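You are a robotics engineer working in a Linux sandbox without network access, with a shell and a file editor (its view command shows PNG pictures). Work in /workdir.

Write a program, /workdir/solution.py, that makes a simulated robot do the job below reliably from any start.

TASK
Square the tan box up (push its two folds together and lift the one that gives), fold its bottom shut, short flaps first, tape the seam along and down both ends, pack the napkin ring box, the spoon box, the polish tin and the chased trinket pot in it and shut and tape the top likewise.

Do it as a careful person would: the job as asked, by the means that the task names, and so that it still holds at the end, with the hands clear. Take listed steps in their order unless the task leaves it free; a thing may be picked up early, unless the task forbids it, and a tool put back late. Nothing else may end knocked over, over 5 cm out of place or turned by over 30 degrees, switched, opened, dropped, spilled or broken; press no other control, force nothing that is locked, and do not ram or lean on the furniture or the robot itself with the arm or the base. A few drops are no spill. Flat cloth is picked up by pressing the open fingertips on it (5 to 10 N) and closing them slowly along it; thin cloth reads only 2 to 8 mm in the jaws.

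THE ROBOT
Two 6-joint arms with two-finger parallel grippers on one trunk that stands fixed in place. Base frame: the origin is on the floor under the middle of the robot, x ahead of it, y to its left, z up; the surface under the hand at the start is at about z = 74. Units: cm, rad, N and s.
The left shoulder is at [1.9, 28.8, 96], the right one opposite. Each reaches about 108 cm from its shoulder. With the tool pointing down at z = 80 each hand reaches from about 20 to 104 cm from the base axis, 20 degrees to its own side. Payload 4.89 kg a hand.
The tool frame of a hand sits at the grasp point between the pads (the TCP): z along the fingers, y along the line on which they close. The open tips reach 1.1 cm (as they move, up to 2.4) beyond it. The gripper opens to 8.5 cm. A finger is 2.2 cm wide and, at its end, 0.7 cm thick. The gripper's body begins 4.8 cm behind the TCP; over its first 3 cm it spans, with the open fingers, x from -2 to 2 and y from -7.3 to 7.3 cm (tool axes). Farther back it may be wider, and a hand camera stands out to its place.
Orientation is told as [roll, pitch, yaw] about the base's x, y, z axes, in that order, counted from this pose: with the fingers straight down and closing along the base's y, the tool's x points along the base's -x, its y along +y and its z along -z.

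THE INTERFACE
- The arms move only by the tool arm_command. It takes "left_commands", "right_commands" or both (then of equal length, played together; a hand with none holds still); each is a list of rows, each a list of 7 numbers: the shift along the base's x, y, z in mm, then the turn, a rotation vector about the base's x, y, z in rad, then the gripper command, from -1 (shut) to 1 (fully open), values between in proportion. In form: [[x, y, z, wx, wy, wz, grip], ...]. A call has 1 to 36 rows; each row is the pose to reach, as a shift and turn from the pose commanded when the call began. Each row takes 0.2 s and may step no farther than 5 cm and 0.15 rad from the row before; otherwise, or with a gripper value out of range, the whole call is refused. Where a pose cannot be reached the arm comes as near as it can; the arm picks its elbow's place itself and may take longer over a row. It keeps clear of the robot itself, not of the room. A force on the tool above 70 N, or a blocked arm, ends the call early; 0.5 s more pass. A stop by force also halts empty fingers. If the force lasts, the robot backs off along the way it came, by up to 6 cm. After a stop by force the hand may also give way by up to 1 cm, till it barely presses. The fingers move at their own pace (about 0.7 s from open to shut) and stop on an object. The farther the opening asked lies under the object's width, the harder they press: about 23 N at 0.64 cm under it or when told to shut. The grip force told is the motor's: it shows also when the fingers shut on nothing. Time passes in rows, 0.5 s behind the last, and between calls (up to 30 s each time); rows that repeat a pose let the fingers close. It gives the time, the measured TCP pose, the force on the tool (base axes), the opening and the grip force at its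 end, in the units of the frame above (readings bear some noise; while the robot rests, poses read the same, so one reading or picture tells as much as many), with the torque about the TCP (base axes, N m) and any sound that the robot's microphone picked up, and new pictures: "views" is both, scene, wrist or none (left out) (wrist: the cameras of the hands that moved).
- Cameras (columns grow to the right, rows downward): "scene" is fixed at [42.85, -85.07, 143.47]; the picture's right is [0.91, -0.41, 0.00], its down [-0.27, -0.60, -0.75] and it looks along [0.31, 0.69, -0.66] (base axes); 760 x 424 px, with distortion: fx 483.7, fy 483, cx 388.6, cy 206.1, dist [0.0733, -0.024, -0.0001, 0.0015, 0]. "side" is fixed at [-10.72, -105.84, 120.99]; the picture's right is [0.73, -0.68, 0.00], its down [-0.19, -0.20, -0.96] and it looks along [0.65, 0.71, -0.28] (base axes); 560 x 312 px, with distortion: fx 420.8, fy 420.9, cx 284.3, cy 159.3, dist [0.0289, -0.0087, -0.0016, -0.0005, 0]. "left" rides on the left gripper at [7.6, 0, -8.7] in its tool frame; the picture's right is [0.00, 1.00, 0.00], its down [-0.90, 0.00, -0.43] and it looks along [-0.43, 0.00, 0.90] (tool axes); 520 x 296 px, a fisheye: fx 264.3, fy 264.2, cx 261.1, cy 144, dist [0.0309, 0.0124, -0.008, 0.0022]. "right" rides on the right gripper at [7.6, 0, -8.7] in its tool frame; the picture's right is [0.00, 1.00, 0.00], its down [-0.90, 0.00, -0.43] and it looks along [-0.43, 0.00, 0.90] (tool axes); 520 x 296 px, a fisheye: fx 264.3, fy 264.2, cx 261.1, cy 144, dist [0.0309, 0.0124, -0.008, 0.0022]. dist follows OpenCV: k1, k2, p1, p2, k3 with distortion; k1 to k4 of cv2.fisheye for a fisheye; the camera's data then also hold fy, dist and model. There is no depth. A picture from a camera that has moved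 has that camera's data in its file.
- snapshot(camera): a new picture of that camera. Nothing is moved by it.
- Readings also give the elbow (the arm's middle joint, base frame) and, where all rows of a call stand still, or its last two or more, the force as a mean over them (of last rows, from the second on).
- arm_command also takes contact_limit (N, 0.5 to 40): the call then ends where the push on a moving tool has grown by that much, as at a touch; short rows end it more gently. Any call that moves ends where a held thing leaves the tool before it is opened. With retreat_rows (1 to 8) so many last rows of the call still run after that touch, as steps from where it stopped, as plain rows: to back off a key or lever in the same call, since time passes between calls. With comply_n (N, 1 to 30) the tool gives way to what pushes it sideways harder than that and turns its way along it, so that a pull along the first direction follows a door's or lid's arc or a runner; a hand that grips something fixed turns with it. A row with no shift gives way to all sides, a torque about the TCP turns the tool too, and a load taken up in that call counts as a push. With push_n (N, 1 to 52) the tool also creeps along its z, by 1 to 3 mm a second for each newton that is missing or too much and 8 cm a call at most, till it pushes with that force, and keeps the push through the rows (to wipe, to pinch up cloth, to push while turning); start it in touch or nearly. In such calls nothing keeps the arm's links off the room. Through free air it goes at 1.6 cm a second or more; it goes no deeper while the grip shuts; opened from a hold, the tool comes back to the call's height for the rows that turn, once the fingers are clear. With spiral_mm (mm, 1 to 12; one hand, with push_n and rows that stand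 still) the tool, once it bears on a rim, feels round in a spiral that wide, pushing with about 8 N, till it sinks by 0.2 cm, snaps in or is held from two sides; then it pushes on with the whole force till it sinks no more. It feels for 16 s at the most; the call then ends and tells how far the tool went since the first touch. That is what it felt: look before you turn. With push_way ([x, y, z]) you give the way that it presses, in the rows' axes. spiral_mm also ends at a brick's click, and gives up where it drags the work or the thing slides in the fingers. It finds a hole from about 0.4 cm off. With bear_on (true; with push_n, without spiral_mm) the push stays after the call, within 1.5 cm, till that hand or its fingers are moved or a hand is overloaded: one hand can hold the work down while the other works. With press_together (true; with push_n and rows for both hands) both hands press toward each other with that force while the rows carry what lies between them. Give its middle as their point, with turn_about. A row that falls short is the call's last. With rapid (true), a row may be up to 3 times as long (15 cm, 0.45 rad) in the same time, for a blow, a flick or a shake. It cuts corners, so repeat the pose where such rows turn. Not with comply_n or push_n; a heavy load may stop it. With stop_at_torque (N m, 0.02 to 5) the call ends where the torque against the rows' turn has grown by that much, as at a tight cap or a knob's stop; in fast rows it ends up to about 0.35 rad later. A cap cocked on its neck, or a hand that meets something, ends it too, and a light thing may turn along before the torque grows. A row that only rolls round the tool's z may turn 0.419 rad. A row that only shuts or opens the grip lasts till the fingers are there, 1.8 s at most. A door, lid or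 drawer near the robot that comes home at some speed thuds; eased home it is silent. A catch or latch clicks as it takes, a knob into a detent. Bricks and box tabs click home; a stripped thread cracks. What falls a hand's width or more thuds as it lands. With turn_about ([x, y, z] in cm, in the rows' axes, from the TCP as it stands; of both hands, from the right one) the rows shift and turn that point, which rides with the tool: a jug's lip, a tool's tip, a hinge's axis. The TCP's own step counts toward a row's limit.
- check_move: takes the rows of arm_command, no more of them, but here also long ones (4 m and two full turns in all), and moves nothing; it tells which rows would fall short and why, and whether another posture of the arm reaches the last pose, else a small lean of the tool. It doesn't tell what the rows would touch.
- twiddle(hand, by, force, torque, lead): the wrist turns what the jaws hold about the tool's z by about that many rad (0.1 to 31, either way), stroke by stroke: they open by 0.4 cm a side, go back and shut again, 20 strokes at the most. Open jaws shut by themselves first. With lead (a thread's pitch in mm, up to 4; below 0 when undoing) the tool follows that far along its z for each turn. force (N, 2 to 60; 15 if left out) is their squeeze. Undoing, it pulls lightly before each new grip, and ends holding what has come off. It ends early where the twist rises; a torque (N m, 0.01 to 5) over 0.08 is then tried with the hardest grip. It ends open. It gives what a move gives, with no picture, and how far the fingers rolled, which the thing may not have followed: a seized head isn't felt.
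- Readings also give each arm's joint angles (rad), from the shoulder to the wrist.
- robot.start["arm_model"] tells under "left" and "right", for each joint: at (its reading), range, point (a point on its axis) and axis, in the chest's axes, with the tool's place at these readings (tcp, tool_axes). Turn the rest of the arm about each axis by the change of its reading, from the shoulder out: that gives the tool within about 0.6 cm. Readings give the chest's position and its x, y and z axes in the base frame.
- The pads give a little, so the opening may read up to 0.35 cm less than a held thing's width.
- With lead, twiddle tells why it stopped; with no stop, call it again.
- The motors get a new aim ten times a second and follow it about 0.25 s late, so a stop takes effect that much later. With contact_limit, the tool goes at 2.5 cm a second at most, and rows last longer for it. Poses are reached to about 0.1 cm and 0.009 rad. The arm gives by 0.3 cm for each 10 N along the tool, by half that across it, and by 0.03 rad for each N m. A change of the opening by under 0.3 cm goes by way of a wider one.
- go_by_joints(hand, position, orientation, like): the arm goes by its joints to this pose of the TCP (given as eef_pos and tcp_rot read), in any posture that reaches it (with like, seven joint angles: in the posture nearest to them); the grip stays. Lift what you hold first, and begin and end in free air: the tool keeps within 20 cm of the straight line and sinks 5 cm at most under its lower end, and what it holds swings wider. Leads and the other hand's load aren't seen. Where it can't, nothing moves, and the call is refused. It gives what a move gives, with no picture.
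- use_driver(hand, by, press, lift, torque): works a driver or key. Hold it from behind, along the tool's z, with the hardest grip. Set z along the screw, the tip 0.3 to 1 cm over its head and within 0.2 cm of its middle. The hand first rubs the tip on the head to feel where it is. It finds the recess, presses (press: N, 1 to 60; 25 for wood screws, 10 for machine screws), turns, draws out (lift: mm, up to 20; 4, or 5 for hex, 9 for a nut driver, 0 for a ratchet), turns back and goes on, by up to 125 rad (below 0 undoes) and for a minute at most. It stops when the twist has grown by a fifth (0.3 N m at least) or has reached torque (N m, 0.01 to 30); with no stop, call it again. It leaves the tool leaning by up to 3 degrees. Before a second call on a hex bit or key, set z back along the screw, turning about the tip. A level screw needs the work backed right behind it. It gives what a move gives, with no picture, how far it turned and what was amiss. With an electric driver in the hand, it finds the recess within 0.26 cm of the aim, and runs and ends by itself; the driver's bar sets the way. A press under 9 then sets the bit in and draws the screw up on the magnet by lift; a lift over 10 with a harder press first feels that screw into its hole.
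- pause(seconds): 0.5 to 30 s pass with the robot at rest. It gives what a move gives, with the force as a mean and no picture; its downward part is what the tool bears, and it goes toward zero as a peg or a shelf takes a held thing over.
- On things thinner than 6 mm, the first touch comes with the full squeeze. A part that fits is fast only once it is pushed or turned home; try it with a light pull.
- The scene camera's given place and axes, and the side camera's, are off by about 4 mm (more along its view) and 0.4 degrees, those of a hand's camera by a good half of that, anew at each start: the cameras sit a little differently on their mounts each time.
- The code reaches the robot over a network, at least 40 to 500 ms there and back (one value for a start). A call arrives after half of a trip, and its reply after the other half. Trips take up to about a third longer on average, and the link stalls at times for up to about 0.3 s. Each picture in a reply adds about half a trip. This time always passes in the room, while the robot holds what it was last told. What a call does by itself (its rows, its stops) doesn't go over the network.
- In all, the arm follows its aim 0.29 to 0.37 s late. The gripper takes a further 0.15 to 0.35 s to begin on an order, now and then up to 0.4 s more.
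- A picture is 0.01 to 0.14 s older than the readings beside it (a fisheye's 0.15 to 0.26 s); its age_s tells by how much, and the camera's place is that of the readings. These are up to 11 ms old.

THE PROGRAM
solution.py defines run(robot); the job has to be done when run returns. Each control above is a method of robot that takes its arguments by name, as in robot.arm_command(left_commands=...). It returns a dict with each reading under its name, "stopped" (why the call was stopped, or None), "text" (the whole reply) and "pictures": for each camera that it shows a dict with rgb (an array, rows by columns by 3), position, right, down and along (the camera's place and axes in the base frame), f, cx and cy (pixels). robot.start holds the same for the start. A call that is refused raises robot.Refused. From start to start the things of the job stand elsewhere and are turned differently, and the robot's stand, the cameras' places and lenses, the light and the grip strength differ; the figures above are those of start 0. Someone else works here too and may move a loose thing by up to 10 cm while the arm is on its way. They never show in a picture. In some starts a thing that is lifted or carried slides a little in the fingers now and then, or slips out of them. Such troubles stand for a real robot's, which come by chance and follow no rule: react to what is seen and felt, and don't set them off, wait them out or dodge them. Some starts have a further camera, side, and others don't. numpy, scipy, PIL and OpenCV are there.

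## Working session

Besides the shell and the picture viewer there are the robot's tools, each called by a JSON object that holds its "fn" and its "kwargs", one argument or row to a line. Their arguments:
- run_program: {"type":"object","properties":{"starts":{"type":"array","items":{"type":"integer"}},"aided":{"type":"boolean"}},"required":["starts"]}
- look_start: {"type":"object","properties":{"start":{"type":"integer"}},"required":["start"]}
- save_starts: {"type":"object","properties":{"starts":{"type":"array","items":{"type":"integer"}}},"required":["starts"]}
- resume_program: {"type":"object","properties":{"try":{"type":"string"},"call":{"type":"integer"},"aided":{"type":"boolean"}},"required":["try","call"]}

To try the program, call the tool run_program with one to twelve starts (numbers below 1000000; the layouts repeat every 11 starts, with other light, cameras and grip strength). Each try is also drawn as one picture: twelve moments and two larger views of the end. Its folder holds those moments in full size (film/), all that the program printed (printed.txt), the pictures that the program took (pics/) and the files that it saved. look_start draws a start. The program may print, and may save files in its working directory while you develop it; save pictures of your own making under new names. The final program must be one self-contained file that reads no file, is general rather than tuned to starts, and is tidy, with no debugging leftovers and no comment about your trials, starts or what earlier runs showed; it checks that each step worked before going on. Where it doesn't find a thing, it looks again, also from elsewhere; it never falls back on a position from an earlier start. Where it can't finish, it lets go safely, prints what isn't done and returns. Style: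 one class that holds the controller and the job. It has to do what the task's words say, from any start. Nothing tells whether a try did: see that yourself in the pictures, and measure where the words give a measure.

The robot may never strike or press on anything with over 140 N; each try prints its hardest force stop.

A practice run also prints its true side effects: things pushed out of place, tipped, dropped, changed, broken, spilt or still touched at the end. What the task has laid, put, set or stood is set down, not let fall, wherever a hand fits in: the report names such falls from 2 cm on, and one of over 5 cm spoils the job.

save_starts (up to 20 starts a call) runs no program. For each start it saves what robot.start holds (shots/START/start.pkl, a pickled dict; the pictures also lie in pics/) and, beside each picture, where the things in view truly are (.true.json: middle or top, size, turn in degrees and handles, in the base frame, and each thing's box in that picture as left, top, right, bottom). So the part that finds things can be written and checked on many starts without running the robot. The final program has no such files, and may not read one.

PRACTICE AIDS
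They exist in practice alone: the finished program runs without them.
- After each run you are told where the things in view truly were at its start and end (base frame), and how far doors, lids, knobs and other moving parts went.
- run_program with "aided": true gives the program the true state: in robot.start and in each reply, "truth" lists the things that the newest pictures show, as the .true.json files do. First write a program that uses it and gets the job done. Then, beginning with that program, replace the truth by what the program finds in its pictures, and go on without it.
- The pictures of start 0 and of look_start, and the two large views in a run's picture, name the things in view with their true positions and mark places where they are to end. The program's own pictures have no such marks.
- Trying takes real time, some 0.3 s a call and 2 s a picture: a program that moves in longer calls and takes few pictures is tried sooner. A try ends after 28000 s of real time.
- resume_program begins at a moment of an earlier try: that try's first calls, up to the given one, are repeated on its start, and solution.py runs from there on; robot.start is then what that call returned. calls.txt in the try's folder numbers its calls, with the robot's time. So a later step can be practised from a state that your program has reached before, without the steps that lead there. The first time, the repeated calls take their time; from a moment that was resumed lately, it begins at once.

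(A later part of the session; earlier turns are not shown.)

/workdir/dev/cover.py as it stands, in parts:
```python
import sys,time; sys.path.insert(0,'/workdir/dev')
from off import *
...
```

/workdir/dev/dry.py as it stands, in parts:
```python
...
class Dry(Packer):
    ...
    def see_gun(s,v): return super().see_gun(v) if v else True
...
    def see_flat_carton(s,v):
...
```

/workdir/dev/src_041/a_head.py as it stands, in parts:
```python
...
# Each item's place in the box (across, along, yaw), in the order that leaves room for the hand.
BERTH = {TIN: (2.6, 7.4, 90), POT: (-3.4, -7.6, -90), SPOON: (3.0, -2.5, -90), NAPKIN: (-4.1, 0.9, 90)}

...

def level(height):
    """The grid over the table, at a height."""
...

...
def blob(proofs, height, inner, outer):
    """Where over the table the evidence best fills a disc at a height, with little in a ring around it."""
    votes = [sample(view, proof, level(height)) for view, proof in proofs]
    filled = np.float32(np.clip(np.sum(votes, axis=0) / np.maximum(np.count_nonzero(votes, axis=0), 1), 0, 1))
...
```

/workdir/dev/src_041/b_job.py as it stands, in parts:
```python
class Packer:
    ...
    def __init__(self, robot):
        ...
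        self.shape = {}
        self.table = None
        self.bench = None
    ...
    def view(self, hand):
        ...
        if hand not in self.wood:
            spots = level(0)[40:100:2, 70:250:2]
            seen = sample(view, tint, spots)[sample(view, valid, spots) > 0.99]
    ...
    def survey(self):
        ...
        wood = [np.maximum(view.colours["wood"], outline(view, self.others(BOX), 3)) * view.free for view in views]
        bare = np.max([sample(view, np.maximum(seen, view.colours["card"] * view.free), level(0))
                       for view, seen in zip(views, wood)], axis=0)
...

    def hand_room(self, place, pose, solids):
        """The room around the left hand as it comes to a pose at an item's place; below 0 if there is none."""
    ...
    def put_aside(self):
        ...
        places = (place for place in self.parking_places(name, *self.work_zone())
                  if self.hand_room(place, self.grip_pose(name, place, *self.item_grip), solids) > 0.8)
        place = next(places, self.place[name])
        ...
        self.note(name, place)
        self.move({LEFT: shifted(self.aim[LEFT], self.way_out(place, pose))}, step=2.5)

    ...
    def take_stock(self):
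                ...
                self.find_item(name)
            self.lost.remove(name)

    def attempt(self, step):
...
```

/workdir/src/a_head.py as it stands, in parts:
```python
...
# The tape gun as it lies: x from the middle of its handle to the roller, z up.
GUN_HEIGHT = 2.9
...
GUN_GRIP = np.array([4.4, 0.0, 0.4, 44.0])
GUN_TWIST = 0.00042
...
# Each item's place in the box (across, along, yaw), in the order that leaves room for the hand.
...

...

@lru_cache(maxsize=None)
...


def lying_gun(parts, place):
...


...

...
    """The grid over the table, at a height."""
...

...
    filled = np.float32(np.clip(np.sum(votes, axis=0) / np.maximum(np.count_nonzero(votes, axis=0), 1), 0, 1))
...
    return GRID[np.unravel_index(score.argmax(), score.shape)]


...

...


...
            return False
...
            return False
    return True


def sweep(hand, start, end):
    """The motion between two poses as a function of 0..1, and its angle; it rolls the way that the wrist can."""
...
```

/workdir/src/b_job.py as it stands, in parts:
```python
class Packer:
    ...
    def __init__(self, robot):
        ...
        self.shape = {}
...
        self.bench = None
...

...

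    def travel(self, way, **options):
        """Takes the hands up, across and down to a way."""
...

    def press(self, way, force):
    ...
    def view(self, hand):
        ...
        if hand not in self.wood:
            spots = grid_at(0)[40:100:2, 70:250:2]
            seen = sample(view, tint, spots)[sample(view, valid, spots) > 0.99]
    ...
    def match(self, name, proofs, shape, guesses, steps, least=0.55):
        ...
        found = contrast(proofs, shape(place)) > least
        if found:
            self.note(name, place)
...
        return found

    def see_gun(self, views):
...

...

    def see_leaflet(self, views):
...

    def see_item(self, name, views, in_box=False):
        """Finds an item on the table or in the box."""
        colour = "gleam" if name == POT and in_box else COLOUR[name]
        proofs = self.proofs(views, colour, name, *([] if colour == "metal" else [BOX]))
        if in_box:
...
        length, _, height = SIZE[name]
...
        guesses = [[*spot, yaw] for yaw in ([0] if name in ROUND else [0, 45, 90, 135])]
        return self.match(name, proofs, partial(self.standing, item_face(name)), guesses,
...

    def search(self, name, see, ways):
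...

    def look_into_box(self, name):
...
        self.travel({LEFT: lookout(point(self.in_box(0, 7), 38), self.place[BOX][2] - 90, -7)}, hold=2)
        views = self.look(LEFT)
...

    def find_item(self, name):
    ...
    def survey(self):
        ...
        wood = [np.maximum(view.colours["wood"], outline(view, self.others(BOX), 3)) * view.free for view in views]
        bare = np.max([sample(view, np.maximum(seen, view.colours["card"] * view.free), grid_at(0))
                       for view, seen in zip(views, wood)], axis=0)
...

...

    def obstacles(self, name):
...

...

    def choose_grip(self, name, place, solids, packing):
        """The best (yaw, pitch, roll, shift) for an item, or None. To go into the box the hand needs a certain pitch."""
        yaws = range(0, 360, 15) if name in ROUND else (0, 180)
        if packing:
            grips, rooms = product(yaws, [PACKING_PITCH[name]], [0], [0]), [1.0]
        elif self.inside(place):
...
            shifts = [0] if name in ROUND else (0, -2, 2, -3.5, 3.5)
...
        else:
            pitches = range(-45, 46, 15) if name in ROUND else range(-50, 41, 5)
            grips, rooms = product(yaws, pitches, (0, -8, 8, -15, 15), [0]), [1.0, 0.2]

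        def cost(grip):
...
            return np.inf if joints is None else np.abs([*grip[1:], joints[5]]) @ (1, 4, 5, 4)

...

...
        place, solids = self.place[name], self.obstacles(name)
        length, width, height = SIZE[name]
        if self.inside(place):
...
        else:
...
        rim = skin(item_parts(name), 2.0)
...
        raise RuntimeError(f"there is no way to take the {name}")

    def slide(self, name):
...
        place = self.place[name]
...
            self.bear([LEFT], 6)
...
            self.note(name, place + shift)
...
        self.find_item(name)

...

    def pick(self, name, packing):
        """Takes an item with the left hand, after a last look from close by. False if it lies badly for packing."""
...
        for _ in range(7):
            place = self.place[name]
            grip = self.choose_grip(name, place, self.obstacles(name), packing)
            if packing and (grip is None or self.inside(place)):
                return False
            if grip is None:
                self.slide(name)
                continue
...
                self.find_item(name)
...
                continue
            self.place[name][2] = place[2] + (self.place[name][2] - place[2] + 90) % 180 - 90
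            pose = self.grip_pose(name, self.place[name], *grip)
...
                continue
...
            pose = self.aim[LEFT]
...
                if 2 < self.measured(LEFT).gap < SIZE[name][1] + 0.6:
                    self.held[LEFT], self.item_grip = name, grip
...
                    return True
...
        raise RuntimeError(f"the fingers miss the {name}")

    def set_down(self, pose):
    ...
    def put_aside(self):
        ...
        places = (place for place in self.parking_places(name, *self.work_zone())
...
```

```bash
cd /workdir && cat > /tmp/e1.py <<'E'
import sys; sys.path.insert(0,'/workdir/dev')
from ed import *
rep(A,'''BERTH = {TIN: (2.6, 7.4, 90), POT: (-3.4, -7.6, -90), SPOON: (3.0, -2.5, -90), NAPKIN: (-4.1, 0.9, 90)}''',
'''BERTH = {POT: (-3.4, -7.6, -90), SPOON: (3.0, -2.5, -90), TIN: (2.6, 7.4, 90), NAPKIN: (-4.1, 0.9, 90)}''',
'''GUN_HEIGHT = 2.9
''','''GUN_HEIGHT = 2.9
ON_ROLL, HANDLE_RISE = -90, 22
''','''def level(height):''','''def grid_at(height):''','sample(view, proof, level(height))','sample(view, proof, grid_at(height))')
rep(B,'spots = level(0)','spots = grid_at(0)','view.free), level(0))','view.free), grid_at(0))')
method('lying_gun','''@lru_cache(maxsize=None)
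def gun_rest(roll):
    """The gun's axes and height on the table when it is rolled about its handle, from 0 (flat) to ON_ROLL."""
    axes = turn(Y, -HANDLE_RISE * roll / ON_ROLL) @ turn(X, roll)
    return axes, -(np.vstack(gun_parts()) @ axes[2]).min()


def lying_gun(parts, place):
    """The gun on the table; place[3] is its roll."""
    axes, height = gun_rest(place[3])
    return placed([part @ axes.T + Z * height for part in parts], place)
''',A)
method('blob','''def blob(proofs, height, inner, outer, region=1):
    """Where in a region of the grid the evidence best fills a disc at a height, with little in a ring around it."""
    votes = [sample(view, proof, grid_at(height)) for view, proof in proofs]
    filled = np.float32(np.clip(np.sum(votes, axis=0) / np.maximum(np.count_nonzero(votes, axis=0), 1), 0, 1))
    score = region * (disc_mean(filled, 0, inner) - disc_mean(filled, outer, outer + 1.5))
    return GRID[np.unravel_index(score.argmax(), score.shape)]
''',A)
rep(A,'''def sweep(hand, start, end):''','''def within_reach(hand, pose):
    """The pose, drawn toward the shoulder as far as the arm needs it."""
    inward = unit(np.array([6, 42 * SIDE[hand], pose.at[2]]) - pose.at)
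    nearer = (shifted(pose, inward * back) for back in range(0, 20, 2))
    return next((choice for choice in nearer if reaches(hand, choice)), pose)


def has_room(hand, poses, solids, least):
    """Whether a hand reaches some poses and keeps a least distance from solids there."""
    for pose in reversed(poses):
        if not reaches(hand, pose):
            return False
        points = np.vstack(carried([hand_skin(round(pose.gap, 1))], pose) + [forearm_end(hand, pose)])
        if min(clearance(points, solids), 4 * (points[:, 2].min() - TABLE)) <= least:
            return False
    return True


def sweep(hand, start, end):''')
rep(B,'''            rows = rows[int(re.search(r"row (\\d+)", stopped).group(1)) - 1:]''','''            rows = self.rows(rows[int(re.search(r"row (\\d+)", stopped).group(1)) - 1:], step, spin)''')
method('travel','''    def lifted(self, way):
        """The way, taken up to the ceiling."""
        return {hand: within_reach(hand, shifted(pose, Z * max(self.ceiling() - pose.at[2], 0))) for hand, pose in way.items()}

    def travel(self, way, **options):
        """Takes the hands up, across and down to a way."""
        self.move(self.lifted({hand: self.aim[hand] for hand in way}), self.lifted(way), way, **options)
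''')
rep(B,'''        if found:
            self.note(name, place)
''','''        if found:
            self.note(name, place)
            self.lost.discard(name)
''','''            self.lost.remove(name)
''','')
method('see_gun','''    def see_gun(self, views):
        """Finds the gun; after a fall it may rest on its roll."""
        hub = blob(self.proofs(views, "orange", GUN), 5, 6, 9)
        fallen = GUN in self.lost or (GUN in self.place and self.place[GUN][3])
        guesses = [[*(hub - lying_gun([GUN_ROLL], [0, 0, yaw, roll])[0][:2]), yaw, roll]
                   for yaw in range(-180, 180, 20) for roll in ((0, ON_ROLL) if fallen else (0,))]
        return self.match(GUN, self.proofs(views, "blue", GUN), partial(self.gun_face, views[0]), guesses, [1, 1, 5, 0])

    def gun_face(self, view, place):
        """The blue parts of the gun that face a camera."""
        handle, hub, plate = lying_gun(gun_blue() + [GUN_ROLL], place)
        return [handle, hub] if (view.eye - hub[0]) @ (hub.mean(axis=0) - plate) > 0 else [handle]
''')
method('see_item','''    def see_item(self, name, views, in_box=False):
        """Finds an item on the table or in the box."""
        colour = "gleam" if name == POT and in_box else COLOUR[name]
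        proofs = self.proofs(views, colour, name, *([] if colour == "metal" else [BOX]))
        if in_box:
            room = placed([block((-7.3, 7.3), (-10.9, 10.9), (FLOOR, 6 if name == POT else 9))], self.place[BOX])
            proofs = [(view, np.where(outline(view, room), proof, np.float32(-1))) for view, proof in proofs]
        length, _, height = SIZE[name]
        spot = blob(proofs, 0.75 * height, length / 2 - 0.4, length / 2 + 1.5, self.table)
        guesses = [[*spot, yaw] for yaw in ([0] if name in ROUND else [0, 45, 90, 135])]
        return self.match(name, proofs, partial(self.standing, item_face(name)), guesses,
                          [1, 1, 0 if name in ROUND else 12], 0.35 if in_box else 0.55)
''')
rep(B,'self.table = None','self.table = np.ones(GRID.shape[:2], np.uint8)')
method('look_into_box','''    def look_into_box(self, name):
        """Whether the left hand sees an item in the box from above. The pot is whatever gleams beside the others."""
        self.travel({LEFT: lookout(point(self.in_box(0, 7), 38), self.place[BOX][2] - 90, -7)}, hold=2)
        views = self.look(LEFT)
        return {item: self.see_item(item, views, True) for item in sorted([name, *self.packed], key=POT.__eq__)}[name]
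''')
method('way_out','''    def approach(self, place, pose):
        """The poses that lead to one at an item's place: along the fingers, or upright down the middle of the box."""
        if not self.inside(place):
            return [shifted(pose, -pose.axes[:, 2] * APPROACH * part) for part in (1, 0.6, 0.3, 0)]
        across, along, _ = turn(Z, self.place[BOX][2]).T
        upright = turn(along, np.degrees(np.arctan2(pose.axes[:, 2] @ across, -pose.axes[2, 2]))) @ pose.axes
        middle = Pose(pose.at - across * ((pose.at - point(self.place[BOX])) @ across), upright, pose.gap)
        return [shifted(middle, Z * PLUNGE), shifted(middle, Z * 5.5), shifted(pose, Z * 3.5), pose]
''')
method('hand_room','''    def follow(self, poses, **options):
        return self.move(*({LEFT: pose} for pose in poses), **options)
''')
method('choose_grip','''    def choose_grip(self, name, place, solids, packing):
        """The best (yaw, pitch, roll, shift) for an item, or None. To go into the box the hand needs a certain pitch."""
        yaws = range(0, 360, 15) if name in ROUND else (0, 180)
        if packing:
            grips, rooms = product(yaws, [PACKING_PITCH[name]], [0], [0]), [1.0]
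        elif self.inside(place):
            lengthwise = [yaw for yaw in yaws if abs(sin(place[2] + yaw - self.place[BOX][2])) > 0.8]
            shifts = [0] if name in ROUND else (0, -2, 2, -3.5, 3.5)
            grips, rooms = product(lengthwise, range(-24, 33, 8), range(-24, 25, 4), shifts), [0.4, 0.0, -0.3]
        else:
            pitches = range(-45, 46, 15) if name in ROUND else range(-50, 41, 5)
            grips, rooms = product(yaws, pitches, (0, -8, 8, -15, 15), [0]), [1.0, 0.2]

        def cost(grip):
            joints = arm_joints(LEFT, paths[grip][-1])
            return np.inf if joints is None else np.abs([*grip[1:], joints[5]]) @ (1, 4, 5, 4)

        paths = {grip: self.approach(place, self.grip_pose(name, place, *grip)) for grip in grips}
        return next((grip for least, grip in product(rooms, sorted(paths, key=cost))
                     if has_room(LEFT, paths[grip], solids, least)), None)
''')
method('slide','''    def choose_slide(self, name):
        """A pose of the shut fingertips on top of an item, and a shift that takes it toward free room."""
        place, solids = self.place[name], self.obstacles(name)
        length, width, height = SIZE[name]
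        if self.inside(place):
            goal, steps, rooms = self.place[BOX][:2], (2, 3.5, 5), (0.1, -0.4)
            leans = product(self.place[BOX][2] + np.array([-90, 90]), (0, -15, 15, 30), range(-24, 25, 4))
        else:
            goal, steps, rooms = np.array([78, 26]), (4, 8), (0.1,)
            leans = product(range(-180, 180, 30), (0, -10, 10, -25, 25, -50, 50), [0])
        rim = skin(item_parts(name), 2.0)
        shifts = [turn(Z, yaw) @ X * step for yaw in range(0, 360, 15) for step in steps]
        shifts = [shift for shift in shifts if clearance(self.standing([rim], place + shift)[0], solids) > 0.1]
        shifts.sort(key=lambda shift: np.linalg.norm((place + shift)[:2] - goal))
        spine = self.standing([block(np.array([0, -0.45, 0.45]) * (length - width), [0], [height])], place)[0]
        leans = sorted(leans, key=lambda lean: np.hypot(*lean[1:]))
        for least, shift, lead, spot, lean in product(rooms, shifts[:12:2], (-0.15, 0.1, 0.3),
                                                      spine[:1 if name in ROUND else 3], leans):
            start = touching(facing(*lean), 0, spot + unit(shift) * lead * width)
            if has_room(LEFT, self.approach(place, shifted(start, shift)) + self.approach(place, start), solids, least):
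                return start, shift
        raise RuntimeError(f"there is no way to take the {name}")

    def slide(self, name):
        """Slides an item that cannot be gripped, under the shut fingertips."""
        place = self.place[name]
        start, shift = self.choose_slide(name)
        entry, *path = self.approach(place, start)
        self.travel({LEFT: entry}, hold=1)
        self.follow([*path[:-1], shifted(start, Z), shifted(start, -Z * 0.8)], step=0.4, spin=3, touch=4)
        if self.aim[LEFT].at[2] < start.at[2] + 6:
            self.bear([LEFT], 6)
            self.follow([shifted(self.aim[LEFT], shift)], step=0.4, touch=15)
            self.note(name, place + shift)
        self.withdraw(place)
        self.find_item(name)

    def withdraw(self, place):
        """Takes the left hand away from an item's place."""
        self.follow(self.approach(place, shifted(self.aim[LEFT], Z * 0.4))[::-1], step=1, spin=5)
''')
method('pick','''    def pick(self, name, packing):
        """Takes an item with the left hand, after a last look from close by. False if it lies badly for packing."""
        seen_afar = None
        for _ in range(7):
            place = self.place[name]
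            grip = self.choose_grip(name, place, self.obstacles(name), packing)
            if packing and (grip is None or self.inside(place)):
                return False
            if grip is None:
                self.slide(name)
                continue
            path = self.approach(place, self.grip_pose(name, place, *grip))
            self.travel({LEFT: path[0]}, hold=2)
            if not self.see_item(name, self.look(LEFT), self.inside(place)) and place is not seen_afar:
                self.find_item(name)
                seen_afar = self.place[name]
                continue
            self.place[name][2] = place[2] + (self.place[name][2] - place[2] + 90) % 180 - 90
            pose = self.grip_pose(name, self.place[name], *grip)
            if np.linalg.norm(pose.at - path[-1].at) > 1.8 or abs(self.place[name][2] - place[2]) > 10:
                continue
            if not self.inside(place):
                path = self.approach(place, pose)
                self.follow(path[1:2])
            if self.follow(path[1:], step=0.5, spin=3, touch=6):
                self.follow([shifted(self.aim[LEFT], Z * 0.3)])
            pose = self.aim[LEFT]
            if pose.at[2] < path[-1].at[2] + (4 if self.inside(place) else 1):
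                self.follow([pose._replace(gap=0)], hold=2)
                if 2 < self.measured(LEFT).gap < SIZE[name][1] + 0.6:
                    self.held[LEFT], self.item_grip = name, grip
                    self.follow(path[2::-1] if self.inside(place) else [shifted(pose, Z * 2)], shut=True, step=1, spin=5)
                    return True
                self.follow([pose], hold=1)
            self.withdraw(place)
        raise RuntimeError(f"the fingers miss the {name}")
''')
method('follow','''    def follow(self, poses, shut=False, **options):
        """Takes the left hand through some poses."""
        return self.move(*({LEFT: pose._replace(gap=0) if shut else pose} for pose in poses), **options)
''')
rep(B,'''                  if self.hand_room(place, self.grip_pose(name, place, *self.item_grip), solids) > 0.8)''',
'''                  if has_room(LEFT, self.approach(place, self.grip_pose(name, place, *self.item_grip)), solids, 0.8))''',
'''        self.move({LEFT: shifted(self.aim[LEFT], self.way_out(place, pose))}, step=2.5)''','''        self.withdraw(place)''')
E
python3 /tmp/e1.py && cat dev/dry.py
```

```text
import sys,glob,pickle,inspect,time; sys.path[:0]=['/workdir']
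import lib, numpy as np
G={}; exec(open('/workdir/src/a_head.py').read()+open('/workdir/src/b_job.py').read(),G); globals().update({k:v for k,v in G.items() if k[0]!='_'})
stack=lambda:[f.function for f in inspect.stack(0) if f.function[0]!='<']
class Fake:
    class Refused(Exception): pass
    def __init__(s,k):
        s.k=k; s.start=pickle.load(open(f'/workdir/shots/{k}/start.pkl','rb')); s.r=dict(s.start,stopped=None,text=''); s.t=0; s.seen=set()
    def snapshot(s,camera): return pickle.load(open(glob.glob(f'/workdir/runs/022_start{s.k}/v*survey_{camera}.pkl')[0],'rb'))
    def arm_command(s,contact_limit=None,**c):
        P={h:s.job.measured(h) for h in SIDE}; st=stack(); n=len(list(c.values())[0]); s.t+=n*.2+.8; worst={}
        solids={k:faces(v) for k,v in s.job.shape.items() if k in(LEAFLET,GUN,*SIZE) and k not in s.job.held.values()}
        for i in range(n):
            Q=dict(P)
            for h in SIDE:
                if h+'_commands' in c: r=np.array(c[h+'_commands'][i]); Q[h]=Pose(P[h].at+r[:3]/10,Rotation.from_rotvec(r[3:6]).as_matrix()@P[h].axes,(r[6]+1)*4.25)
            cl=lib.clear(Q)
            for h in SIDE:
                for k,v in solids.items():
                    if not({'set_down','take_gun','put_gun_back','slide'}&set(st) or 'pick' in st[3:5] and 'travel' not in st or st[3] in('put_aside','pack')) or k==LEAFLET: cl[h[0]+'~'+k[:4]]=clearance(carried([hand_skin(round(Q[h].gap,1))],Q[h])[0],v)+1.3
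            for k,v in cl.items():
                if v<worst.get(k,(99,))[0]: worst[k]=v,Q
        for k,(v,q) in worst.items():
            w='/'.join(f for f in st[3:8][::-1] if f not in('attempt','run','<module>'))
            if v<(.03 if 'lim' in k else 6 if k=='arms' else 1.5) and (k,w) not in s.seen: s.seen.add((k,w)); print(f'   WARN {k} {v:.2f} {w}',*[q[h].at.round(0) for h in SIDE if k[0]==h[0] or k=='arms'],*[arm_joints(h,q[h]).round(2) for h in SIDE if k==h[0]+'lim'])
        for h,p in Q.items():
            g=p.gap
            if g<.1 and (h in s.job.held or 'pick' in st or 'take_gun' in st): g=4 if h==LEFT else 2.2
            s.r=dict(s.r,**{h+'_eef_pos':p.at,h+'_tcp_rot':Rotation.from_matrix(p.axes@DOWN).as_euler('xyz'),h+'_finger_gap':g})
        return s.r
class Dry(Packer):
    def move(s,*w,**k):
        r=super().move(*w,**k); return r or (k.get('touch')==2.5)
    def force(s,h):
        f=stack()[1:3]
        return np.array([0,10.*SIDE[h],0]) if 'carry_box' in f else Z*next(x.frame.f_locals.get('force',20) for x in inspect.stack(0) if x.function in('bear','fold_flaps')) if {'bear','fold_flaps'}&set(f) else -4*Z if 'roll' not in f else (lambda L:L['normal']*L['force']-4*Z)(inspect.stack(0)[1].frame.f_locals)
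    def look(s,*h): return super().look(*h) if s.bench is None else []
    def see_grip(s,g): return True
    def see_box(s,v): return True
    def see_gun(s,v): return super().see_gun(v) if v else True
    def see_item(s,n,v,in_box=None): return super().see_item(n,v) if v else True
    def see_flat_carton(s,v):
        if v: return super().see_flat_carton(v)
        s.nf=getattr(s,'nf',0)+1
        if s.nf>1: s.note(BOX,[*s.bench,2])
        return True
    def park(s,n): p=s.place[n]; t=time.time(); super().park(n); print('  park',n,p.round(0),'->',s.place[n].round(0),s.item_grip,'%.1fs'%(time.time()-t))
    def slide(s,n): p=s.place[n]; t=time.time(); super().slide(n); print('  slide',n,p.round(0),'->',s.place[n].round(0),'%.1fs'%(time.time()-t))
    def check_tape(s):
        try: super().check_tape()
        except IndexError: pass
    def attempt(s,f): f()
for k in map(int,sys.argv[1:]):
    r=Fake(k); r.job=j=Dry(r); print('start',k); j.run(); print('  bench',j.bench,'leaflet',j.place.get(LEAFLET),j.place[NAPKIN],'time',round(r.t))
```

```bash
cd /workdir && wc -l src/*.py && cat src/a_head.py
```

```text
  428 src/a_head.py
 1021 src/b_job.py
   66 src/c_dev.py
 1515 total
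"""Squares up a flat carton, tapes its bottom, packs four things in it and tapes its top.

Lengths are in cm, angles in degrees and forces in N, in the base frame. A shape is a list
of convex parts, each given by its corners; a place is [x, y, yaw, ...] on the table.
"""
import re
from collections import namedtuple
from functools import lru_cache, partial
from itertools import combinations, product

import cv2
import numpy as np
from scipy.optimize import minimize
from scipy.spatial import ConvexHull
from scipy.spatial.transform import Rotation

Pose = namedtuple("Pose", "at axes gap")
View = namedtuple("View", "eye axes colours light free")

X, Y, Z = np.eye(3)
DOWN = np.diag([-1.0, 1.0, -1.0])
LEFT, RIGHT = "left", "right"
SIDE = {LEFT: 1, RIGHT: -1}
TABLE = 74.0
OPEN = 8.5
GIVE = 0.033
CAMERA = np.array([7.6, 0, -8.7])
FOCAL, WIDTH, HEIGHT = 264.0, 800, 400
UPPER_ARM, FOREARM = 42.5, 39.2
JOINT_LOW = np.array([-2.9, -1.6, 0.3, -1.08, 0.3, -2.98])
JOINT_HIGH = np.array([2.9, 1.9, 2.8, 4.7, 2.84, 2.98])
CELL = 0.5
GRID = np.dstack(np.mgrid[45:125:CELL, -95:65:CELL])

# The carton: half its length and width between the middles of its walls, and its card.
HALF_LONG, HALF_WIDE, WALL, FLAP, CARD = 11.18, 7.65, 11.2, 7.55, 0.35
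HALF_TUBE = WALL / 2 + FLAP
HIGH_RIM, LOW_RIM, FLOOR = WALL + FLAP, WALL + 0.15, 2 * CARD
FLAT = 2.0

# The tape gun as it lies: x from the middle of its handle to the roller, z up.
GUN_HEIGHT = 2.9
ON_ROLL, HANDLE_RISE = -90, 22
GUN_GRIP = np.array([4.4, 0.0, 0.4, 44.0])
GUN_TWIST = 0.00042
GUN_ROLL = np.array([12.95, 2.8, 0])
GUN_ROLLER = np.array([23.5, -3.3, 0])
ROLLER_RADIUS, TAPE_TAIL = 1.2, 5.5
TAPING_PLACE = np.array([0.0, -4.0, 52.0])

BOX, GUN, LEAFLET = "tan box", "tape gun", "leaflet"
NAPKIN, SPOON, TIN, POT = "napkin ring box", "spoon box", "polish tin", "chased trinket pot"
SIZE = {NAPKIN: (10.0, 4.8, 4.4), SPOON: (12.5, 4.4, 2.6), TIN: (5.4, 5.4, 3.0), POT: (5.4, 5.4, 3.8)}
ROUND = (TIN, POT)
COLOUR = {NAPKIN: "red", SPOON: "blue", TIN: "tin", POT: "metal"}
PACKING_PITCH = {NAPKIN: -8, SPOON: -8, TIN: 20, POT: 20}
APPROACH, PLUNGE = 9.0, 20.5

# Each item's place in the box (across, along, yaw), in the order that leaves room for the hand.
BERTH = {POT: (-3.4, -7.6, -90), SPOON: (3.0, -2.5, -90), TIN: (2.6, 7.4, 90), NAPKIN: (-4.1, 0.9, 90)}


def unit(vector):
    return vector / np.linalg.norm(vector)


def turn(axis, angle):
    return cv2.Rodrigues(axis * np.radians(angle))[0]


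def sin(angle):
    return np.sin(np.radians(angle))


def cos(angle):
    return np.cos(np.radians(angle))


def ramp(value, zero, one):
    return np.clip((value - zero) / (one - zero), 0, 1)


def point(place, height=0.0):
    """The point at a height over a place on the table."""
    return np.array([place[0], place[1], TABLE + height])


def block(*spans):
    return np.array(list(product(*spans)), float)


def drum(radius, *heights):
    return np.array([[radius * cos(a), radius * sin(a), z] for a in range(0, 360, 15) for z in heights])


def placed(parts, place):
    axes, origin = turn(Z, place[2]), point(place)
    return [part @ axes.T + origin for part in parts]


def carried(parts, pose):
    return [part @ pose.axes.T + pose.at for part in parts]


def sheet(start, end, half):
    """A piece of card from one line to another; half is half of such a line."""
    out = unit(np.cross(end - start, half)) * CARD / 2
    return np.array([edge + i * half + j * out for edge in (start, end) for i in (-1, 1) for j in (-1, 1)])


def tube_shape(place):
    """The carton lying on a long wall; place[3] is how far its end walls have risen."""
    rise = 2 * HALF_WIDE * (Z * sin(place[3]) - Y * cos(place[3]))
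    left, right = (Y * side * HALF_LONG + Z * CARD / 2 for side in (1, -1))
    layer = Z * CARD * max(cos(place[3]), 0)
    walls = ((left, right), (right, right + rise), (left + layer, left + rise + layer),
             (left + rise + layer, right + rise + layer))
    return placed([sheet(*wall, X * HALF_TUBE) for wall in walls], place)


def box_shape(place, rim):
    """The standing carton; place[3:] is its skew and the folds of its left, right, far and near flap."""
    across = turn(Z, place[3]) @ X
    body = block((-1, 1), (-1, 1), (0, 1)) @ [across * (HALF_WIDE + CARD / 2), Y * (HALF_LONG + CARD / 2), Z * rim]
    parts = [body]
    ends = [(Y * side, HALF_LONG, across * (HALF_WIDE - CARD), rim - CARD) for side in (1, -1)]
    sides = [(across * side, HALF_WIDE, Y * (HALF_LONG - CARD / 2), rim) for side in (1, -1)]
    for (out, offset, half, height), fold in zip(ends + sides, place[4:]):
        hinge = out * offset + Z * height
        parts.append(sheet(hinge, hinge + FLAP * (Z * cos(fold) - out * sin(fold)), half))
    return placed(parts, place)


def item_parts(name):
    length, width, height = SIZE[name]
    if name in ROUND:
        return [drum(width / 2, 0, height)]
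    return [block((-length / 2, length / 2), (-width / 2, width / 2), (0, height))]


def item_face(name):
    """What shows of an item: the pot's side mirrors the table, so only its lid does."""
    if name == POT:
        return [np.vstack([drum(2.65, 3.25), drum(1.5, 3.8)])]
    return [drum(2.7, 0.4, 3.0)] if name == TIN else item_parts(name)


def gun_blue():
    return [block((-6, 7.2), (-1.1, 1.1), (-1.5, 1.5)), drum(3.7, 2.5) + GUN_ROLL]


def gun_parts():
    return gun_blue()[:1] + [drum(5.5, -2.4, 2.4) + GUN_ROLL, block((7, 24.7), (-4.5, 0), (-2.9, 2.9))]


@lru_cache(maxsize=None)
def gun_rest(roll):
    """The gun's axes and height on the table when it is rolled about its handle, from 0 (flat) to ON_ROLL."""
    axes = turn(Y, -HANDLE_RISE * roll / ON_ROLL) @ turn(X, roll)
    return axes, -(np.vstack(gun_parts()) @ axes[2]).min()


def lying_gun(parts, place):
    """The gun on the table; place[3] is its roll."""
    axes, height = gun_rest(place[3])
    return placed([part @ axes.T + Z * height for part in parts], place)


def held_gun(parts, pose, grip):
    """The gun in a hand; grip is the TCP's place in the gun's frame and the fingers' pitch toward the roller."""
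    return carried([(part - grip[:3]) @ facing(180, -grip[3]) for part in parts], pose)


def leaflet_parts():
    return [np.vstack([block((-9.7, 9.7), (-21, 21), (0,)), block((0,), (-21, 21), (26.5,))])]


def leaflet_foot():
    return [np.vstack([block((-9.7,), (-21, 21), (0,)), block((-7.5,), (-21, 21), (6,))])]


def tip_reach(gap):
    """How far the fingertips stand beyond the TCP."""
    return float(np.interp(gap, [0, 2, 4, 6, 7.5, 8.5], [2.42, 2.38, 2.2, 1.87, 1.47, 1.1]))


def hand_parts(gap):
    """The gripper in its tool frame: pads, links and knuckles, then the body, its plug and the camera."""
    tip, inner = tip_reach(gap), gap / 2
    swing = 39 - 5.2 * gap
    knuckle = block((-2, 2), (0, 3.8 + 3.17 * cos(swing)), np.array([-9, -7.6]) + 3.17 * sin(swing))
    pad = block((-1.1, 1.1), (inner, inner + 1.35), (tip - 3.8, tip - 0.5))
    finger = [np.vstack([pad, block((-1.1, 1.1), (inner, inner + 0.75), (tip,))]),
              block((-1.9, 1.9), (inner, inner + 3.1), (tip - 6.5, tip - 3.6)),
              np.vstack([knuckle, block((-2, 2), (inner + 3.1,), (tip - 4.8,)), block((-2, 2), (0, 3.8), (-9.3,))])]
    body = [drum(3.8, -22, -7), block((-5.4, -3), (-2, 2), (-12.3, -8.4)), block((3, 10), (-2, 2), (-11.8, -8.4))]
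    return finger + [part * [1, -1, 1] for part in finger] + body


def project(view, points):
    local = (points - view.eye) @ view.axes
    return FOCAL * local[..., :2] / np.maximum(local[..., 2:], 0.5) + (WIDTH / 2, HEIGHT / 2)


def outline(view, parts, grow=0):
    """The mask of the pixels that a shape covers."""
    mask = np.zeros((HEIGHT, WIDTH), np.uint8)
    for part in parts:
        cv2.fillConvexPoly(mask, cv2.convexHull(np.int32(project(view, part) * 16)), 1, shift=4)
    return cv2.dilate(mask, np.ones((2 * grow + 1,) * 2, np.uint8)) if grow else mask


def sample(view, image, points):
    """The values of an image at an array of points, zero outside it."""
    pixels = np.float32(project(view, points))
    values = cv2.remap(np.float32(image), pixels.reshape(-1, *pixels.shape[-2:]), None, cv2.INTER_LINEAR)
    return values.reshape(points.shape[:-1] + image.shape[2:])


def grid_at(height):
    """The grid over the table, at a height."""
    return np.dstack([GRID, np.full(GRID.shape[:2], TABLE + height)])


def disc_mean(image, inner, outer):
    """The mean of a map of the grid over a ring around each cell."""
    cells = int(outer / CELL)
    radius = np.hypot(*np.mgrid[-cells:cells + 1, -cells:cells + 1]) * CELL
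    kernel = np.float32((radius >= inner) & (radius <= outer))
    return cv2.filter2D(image, -1, kernel / kernel.sum())


def straightened(picture):
    """A fisheye picture as a pinhole camera would take it, and the mask of its valid pixels."""
    lens = np.array([[picture["f"], 0, picture["cx"]], [0, picture["fy"], picture["cy"]], [0, 0, 1]])
    pinhole = np.array([[FOCAL, 0, WIDTH / 2], [0, FOCAL, HEIGHT / 2], [0, 0, 1]])
    maps = cv2.fisheye.initUndistortRectifyMap(lens, np.array(picture["dist"], float), np.eye(3), pinhole,
                                               (WIDTH, HEIGHT), cv2.CV_32F)
    rgb = cv2.GaussianBlur(np.float32(picture["rgb"]), (0, 0), 0.9)
    valid = cv2.remap(np.ones(rgb.shape[:2], np.uint8), *maps, cv2.INTER_NEAREST)
    return cv2.remap(rgb, *maps, cv2.INTER_LINEAR, borderMode=cv2.BORDER_REPLICATE), valid


def colour_classes(tint):
    """How much each pixel looks like each material; tint is log red/green, blue/green and light over the wood's."""
    red, blue, light = np.moveaxis(tint, -1, 0)
    warm, cool = red + blue / 2, blue - red / 2
    not_wood = ramp(warm, -0.025, -0.075)
    green = ramp(warm, -0.25, -0.45) * ramp(blue, 0.1, 0)
    brighter, cooler = (value - cv2.blur(value, (71, 71)) for value in (light, cool))
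    cream = ramp(warm, -0.08, -0.16) * ramp(np.maximum(light, brighter), 0.3, 0.55)
    return {"wood": ramp(abs(warm), 0.09, 0.05) * ramp(abs(cool), 0.3, 0.22),
            "card": not_wood * ramp(cool, 0.12, 0.02) * ramp(red, -0.3, -0.2),
            "orange": ramp(cool, -0.25, -0.45),
            "red": ramp(warm, 0.1, 0.3),
            "blue": ramp(blue, 0.2, 0.36) * ramp(red, -0.2, -0.34),
            "green": green,
            "tin": np.maximum(green, cream),
            "metal": ramp(warm, -0.04, -0.1) * ramp(cool, 0, 0.08),
            "gleam": ramp(brighter + 1.5 * cooler, 0.25, 0.55),
            "paper": not_wood * ramp(light, -0.4, 0)}


def evidence(view, colour, hidden=()):
    """An image that is 1 where the colour is, -1 where it is not and 0 where something else may hide it."""
    return (2 * view.colours[colour] - 1) * (view.free > outline(view, hidden, 2))


def blob(proofs, height, inner, outer, region=1):
    """Where in a region of the grid the evidence best fills a disc at a height, with little in a ring around it."""
    votes = [sample(view, proof, grid_at(height)) for view, proof in proofs]
    filled = np.float32(np.clip(np.sum(votes, axis=0) / np.maximum(np.count_nonzero(votes, axis=0), 1), 0, 1))
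    score = region * (disc_mean(filled, 0, inner) - disc_mean(filled, outer, outer + 1.5))
    return GRID[np.unravel_index(score.argmax(), score.shape)]


def fit(proofs, shape, guesses, steps):
    """The parameters at which a shape best covers the evidence in some views; a step of 0 fixes one."""
    steps = np.array(steps, float)
    basis = np.diag(steps)[steps > 0]

    def cost(shift, origin):
        parts = shape(origin + shift @ basis)
        masks = [outline(view, parts) for view, _ in proofs]
        return -sum(cv2.mean(proof, mask)[0] * cv2.countNonZero(mask) for (_, proof), mask in zip(proofs, masks))

    def descend(origin, scale, tolerance):
        simplex = np.vstack([np.zeros(len(basis)), np.eye(len(basis)) * scale])
        found = minimize(cost, simplex[0], (origin,), "Nelder-Mead",
                         options={"initial_simplex": simplex, "xatol": tolerance, "fatol": np.inf})
        return found.fun, origin + found.x @ basis

    best = min((descend(np.array(guess, float), 1, 0.2) for guess in guesses), key=lambda found: found[0])[1]
    for scale in (-0.6, 0.3):
        best = descend(best, scale, 0.02)[1]
    return best


def contrast(proofs, parts):
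    """How well a shape stands out in the evidence, from 0 to 1: its inside against the band around it."""
    inside, around = [], []
    for view, proof in proofs:
        mask = outline(view, parts)
        inside.append(proof[(mask > 0) & (proof != 0)])
        around.append(proof[(outline(view, parts, 7) > outline(view, parts, 2)) & (proof != 0)])
    inside, around = np.concatenate(inside), np.concatenate(around)
    return (inside.mean() - around.mean()) / 2 if min(len(inside), len(around)) > 60 else 0.0


def skin(parts, spacing):
    """Points along the edges and face diagonals of a shape."""
    points = []
    for part in parts:
        for triangle in ConvexHull(part).simplices:
            for a, b in combinations(part[np.sort(triangle)], 2):
                points.append(np.linspace(a, b, 2 + int(np.linalg.norm(a - b) / spacing)))
    return np.unique(np.vstack(points).round(2), axis=0)


@lru_cache(maxsize=None)
def hand_skin(gap):
    return skin(hand_parts(gap), 3.0)


def faces(parts):
    return [ConvexHull(part).equations for part in parts]


def clearance(points, solids):
    """The least distance of points from convex solids, each given by its faces; below 0 inside."""
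    return min((np.min(np.max(points @ solid[:, :3].T + solid[:, 3], axis=1)) for solid in solids), default=np.inf)


def facing(yaw, pitch=0.0, roll=0.0):
    """Tool axes with the camera looking along yaw, and the fingers swung from straight down that way by pitch."""
    return turn(Z, yaw) @ turn(X, roll) @ turn(Y, -pitch) @ DOWN


def shifted(pose, shift, gap=None):
    return Pose(pose.at + shift, pose.axes, pose.gap if gap is None else gap)


def raised(way, height):
    return {hand: shifted(pose, Z * height) for hand, pose in way.items()}


def touching(axes, gap, spot, normal=Z):
    """The pose in which the fingertips just touch a surface around a spot."""
    stand_off = 1.1 * abs(axes[:, 0] @ normal) + (gap / 2 + 0.7) * abs(axes[:, 1] @ normal)
    return Pose(spot + normal * stand_off - axes[:, 2] * tip_reach(gap), axes, gap)


def lookout(eye, yaw, pitch):
    axes = facing(yaw, pitch)
    return Pose(np.array(eye, float) - axes @ CAMERA, axes, OPEN)


def forearm_end(hand, pose):
    """Points on the underside of the wrist link that juts out sideways to the forearm."""
    pan, lift, elbow, nod = arm_joints(hand, pose)[:4]
    out, sideways, _ = turn(Z, -SIDE[hand] * np.degrees(pan)).T
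    link = np.cos(lift + elbow - nod) * out - np.sin(lift + elbow - nod) * Z
    middle = pose.at - 24.2 * pose.axes[:, 2] - 10 * link
    return middle + block((-2, 2), (-3, 4, 11, 18), (-6,)) @ [out, sideways * SIDE[hand], Z]


def arm_joints(hand, pose):
    """The six joint angles (rad) for a pose, those of the left arm mirrored; None if it is out of reach."""
    mirror = np.diag([1.0, -SIDE[hand], 1.0])
    across, closing, along = (mirror @ pose.axes @ mirror).T
    wrist = mirror @ pose.at - 24.2 * along - (6, -42, 96)
    pan = np.arctan2(wrist[1], wrist[0]) - np.arcsin(13.4 / max(np.hypot(*wrist[:2]), 13.4))
    out = np.array([np.cos(pan), np.sin(pan), 0])
    tilt = np.arctan2(-along @ out, -along[2])
    link = np.cos(tilt) * out - np.sin(tilt) * Z
    far, high = (wrist - 10 * link) @ out, wrist[2] - 10 * link[2]
    bend = (far ** 2 + high ** 2 - UPPER_ARM ** 2 - FOREARM ** 2) / (2 * UPPER_ARM * FOREARM)
    if abs(bend) > 1:
        return None
    elbow = np.arccos(bend)
    lift = np.arctan2(far, high) - np.arctan2(FOREARM * np.sin(elbow), UPPER_ARM + FOREARM * bend)
    nod = (lift + elbow - tilt + 1.335) % (2 * np.pi) - 1.335
    return np.array([pan, lift, elbow, nod, np.arccos(along[1] * out[0] - along[0] * out[1]),
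                     np.arctan2(closing @ link, -across @ link)])


def reaches(hand, *poses):
    for pose in poses:
        joints = arm_joints(hand, pose)
        if joints is None or np.any(joints < JOINT_LOW) or np.any(joints > JOINT_HIGH):
            return False
    return True


def within_reach(hand, pose):
    """The pose, drawn toward the shoulder as far as the arm needs it."""
    inward = unit(np.array([6, 42 * SIDE[hand], pose.at[2]]) - pose.at)
    nearer = (shifted(pose, inward * back) for back in range(0, 20, 2))
    return next((choice for choice in nearer if reaches(hand, choice)), pose)


def has_room(hand, poses, solids, least):
    """Whether a hand reaches some poses and keeps a least distance from solids there."""
    for pose in reversed(poses):
        if not reaches(hand, pose):
            return False
        points = np.vstack(carried([hand_skin(round(pose.gap, 1))], pose) + [forearm_end(hand, pose)])
        if min(clearance(points, solids), 4 * (points[:, 2].min() - TABLE)) <= least:
            return False
    return True


def sweep(hand, start, end):
    """The motion between two poses as a function of 0..1, and its angle; it rolls the way that the wrist can."""
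    axis = np.cross(start.axes[:, 2], end.axes[:, 2]) + 1e-12
    swing = np.degrees(np.arctan2(np.linalg.norm(axis), start.axes[:, 2] @ end.axes[:, 2]))
    rest = (turn(unit(axis), swing) @ start.axes).T @ end.axes
    roll = np.degrees(np.arctan2(rest[1, 0], rest[0, 0]))

    def between(part):
        axes = turn(unit(axis), swing * part) @ start.axes @ turn(Z, roll * part)
        return Pose(start.at + (end.at - start.at) * part, axes, end.gap)

    if abs(roll) > 3:
        joints = [arm_joints(hand, between(part)) for part in np.linspace(0, 1, 9)]
        wrist = [angles[5] for angles in joints if angles is not None] or [0.0]
        roll -= SIDE[hand] * np.degrees(wrist[-1] - np.unwrap(wrist)[-1])
    return between, np.hypot(swing, roll)
```

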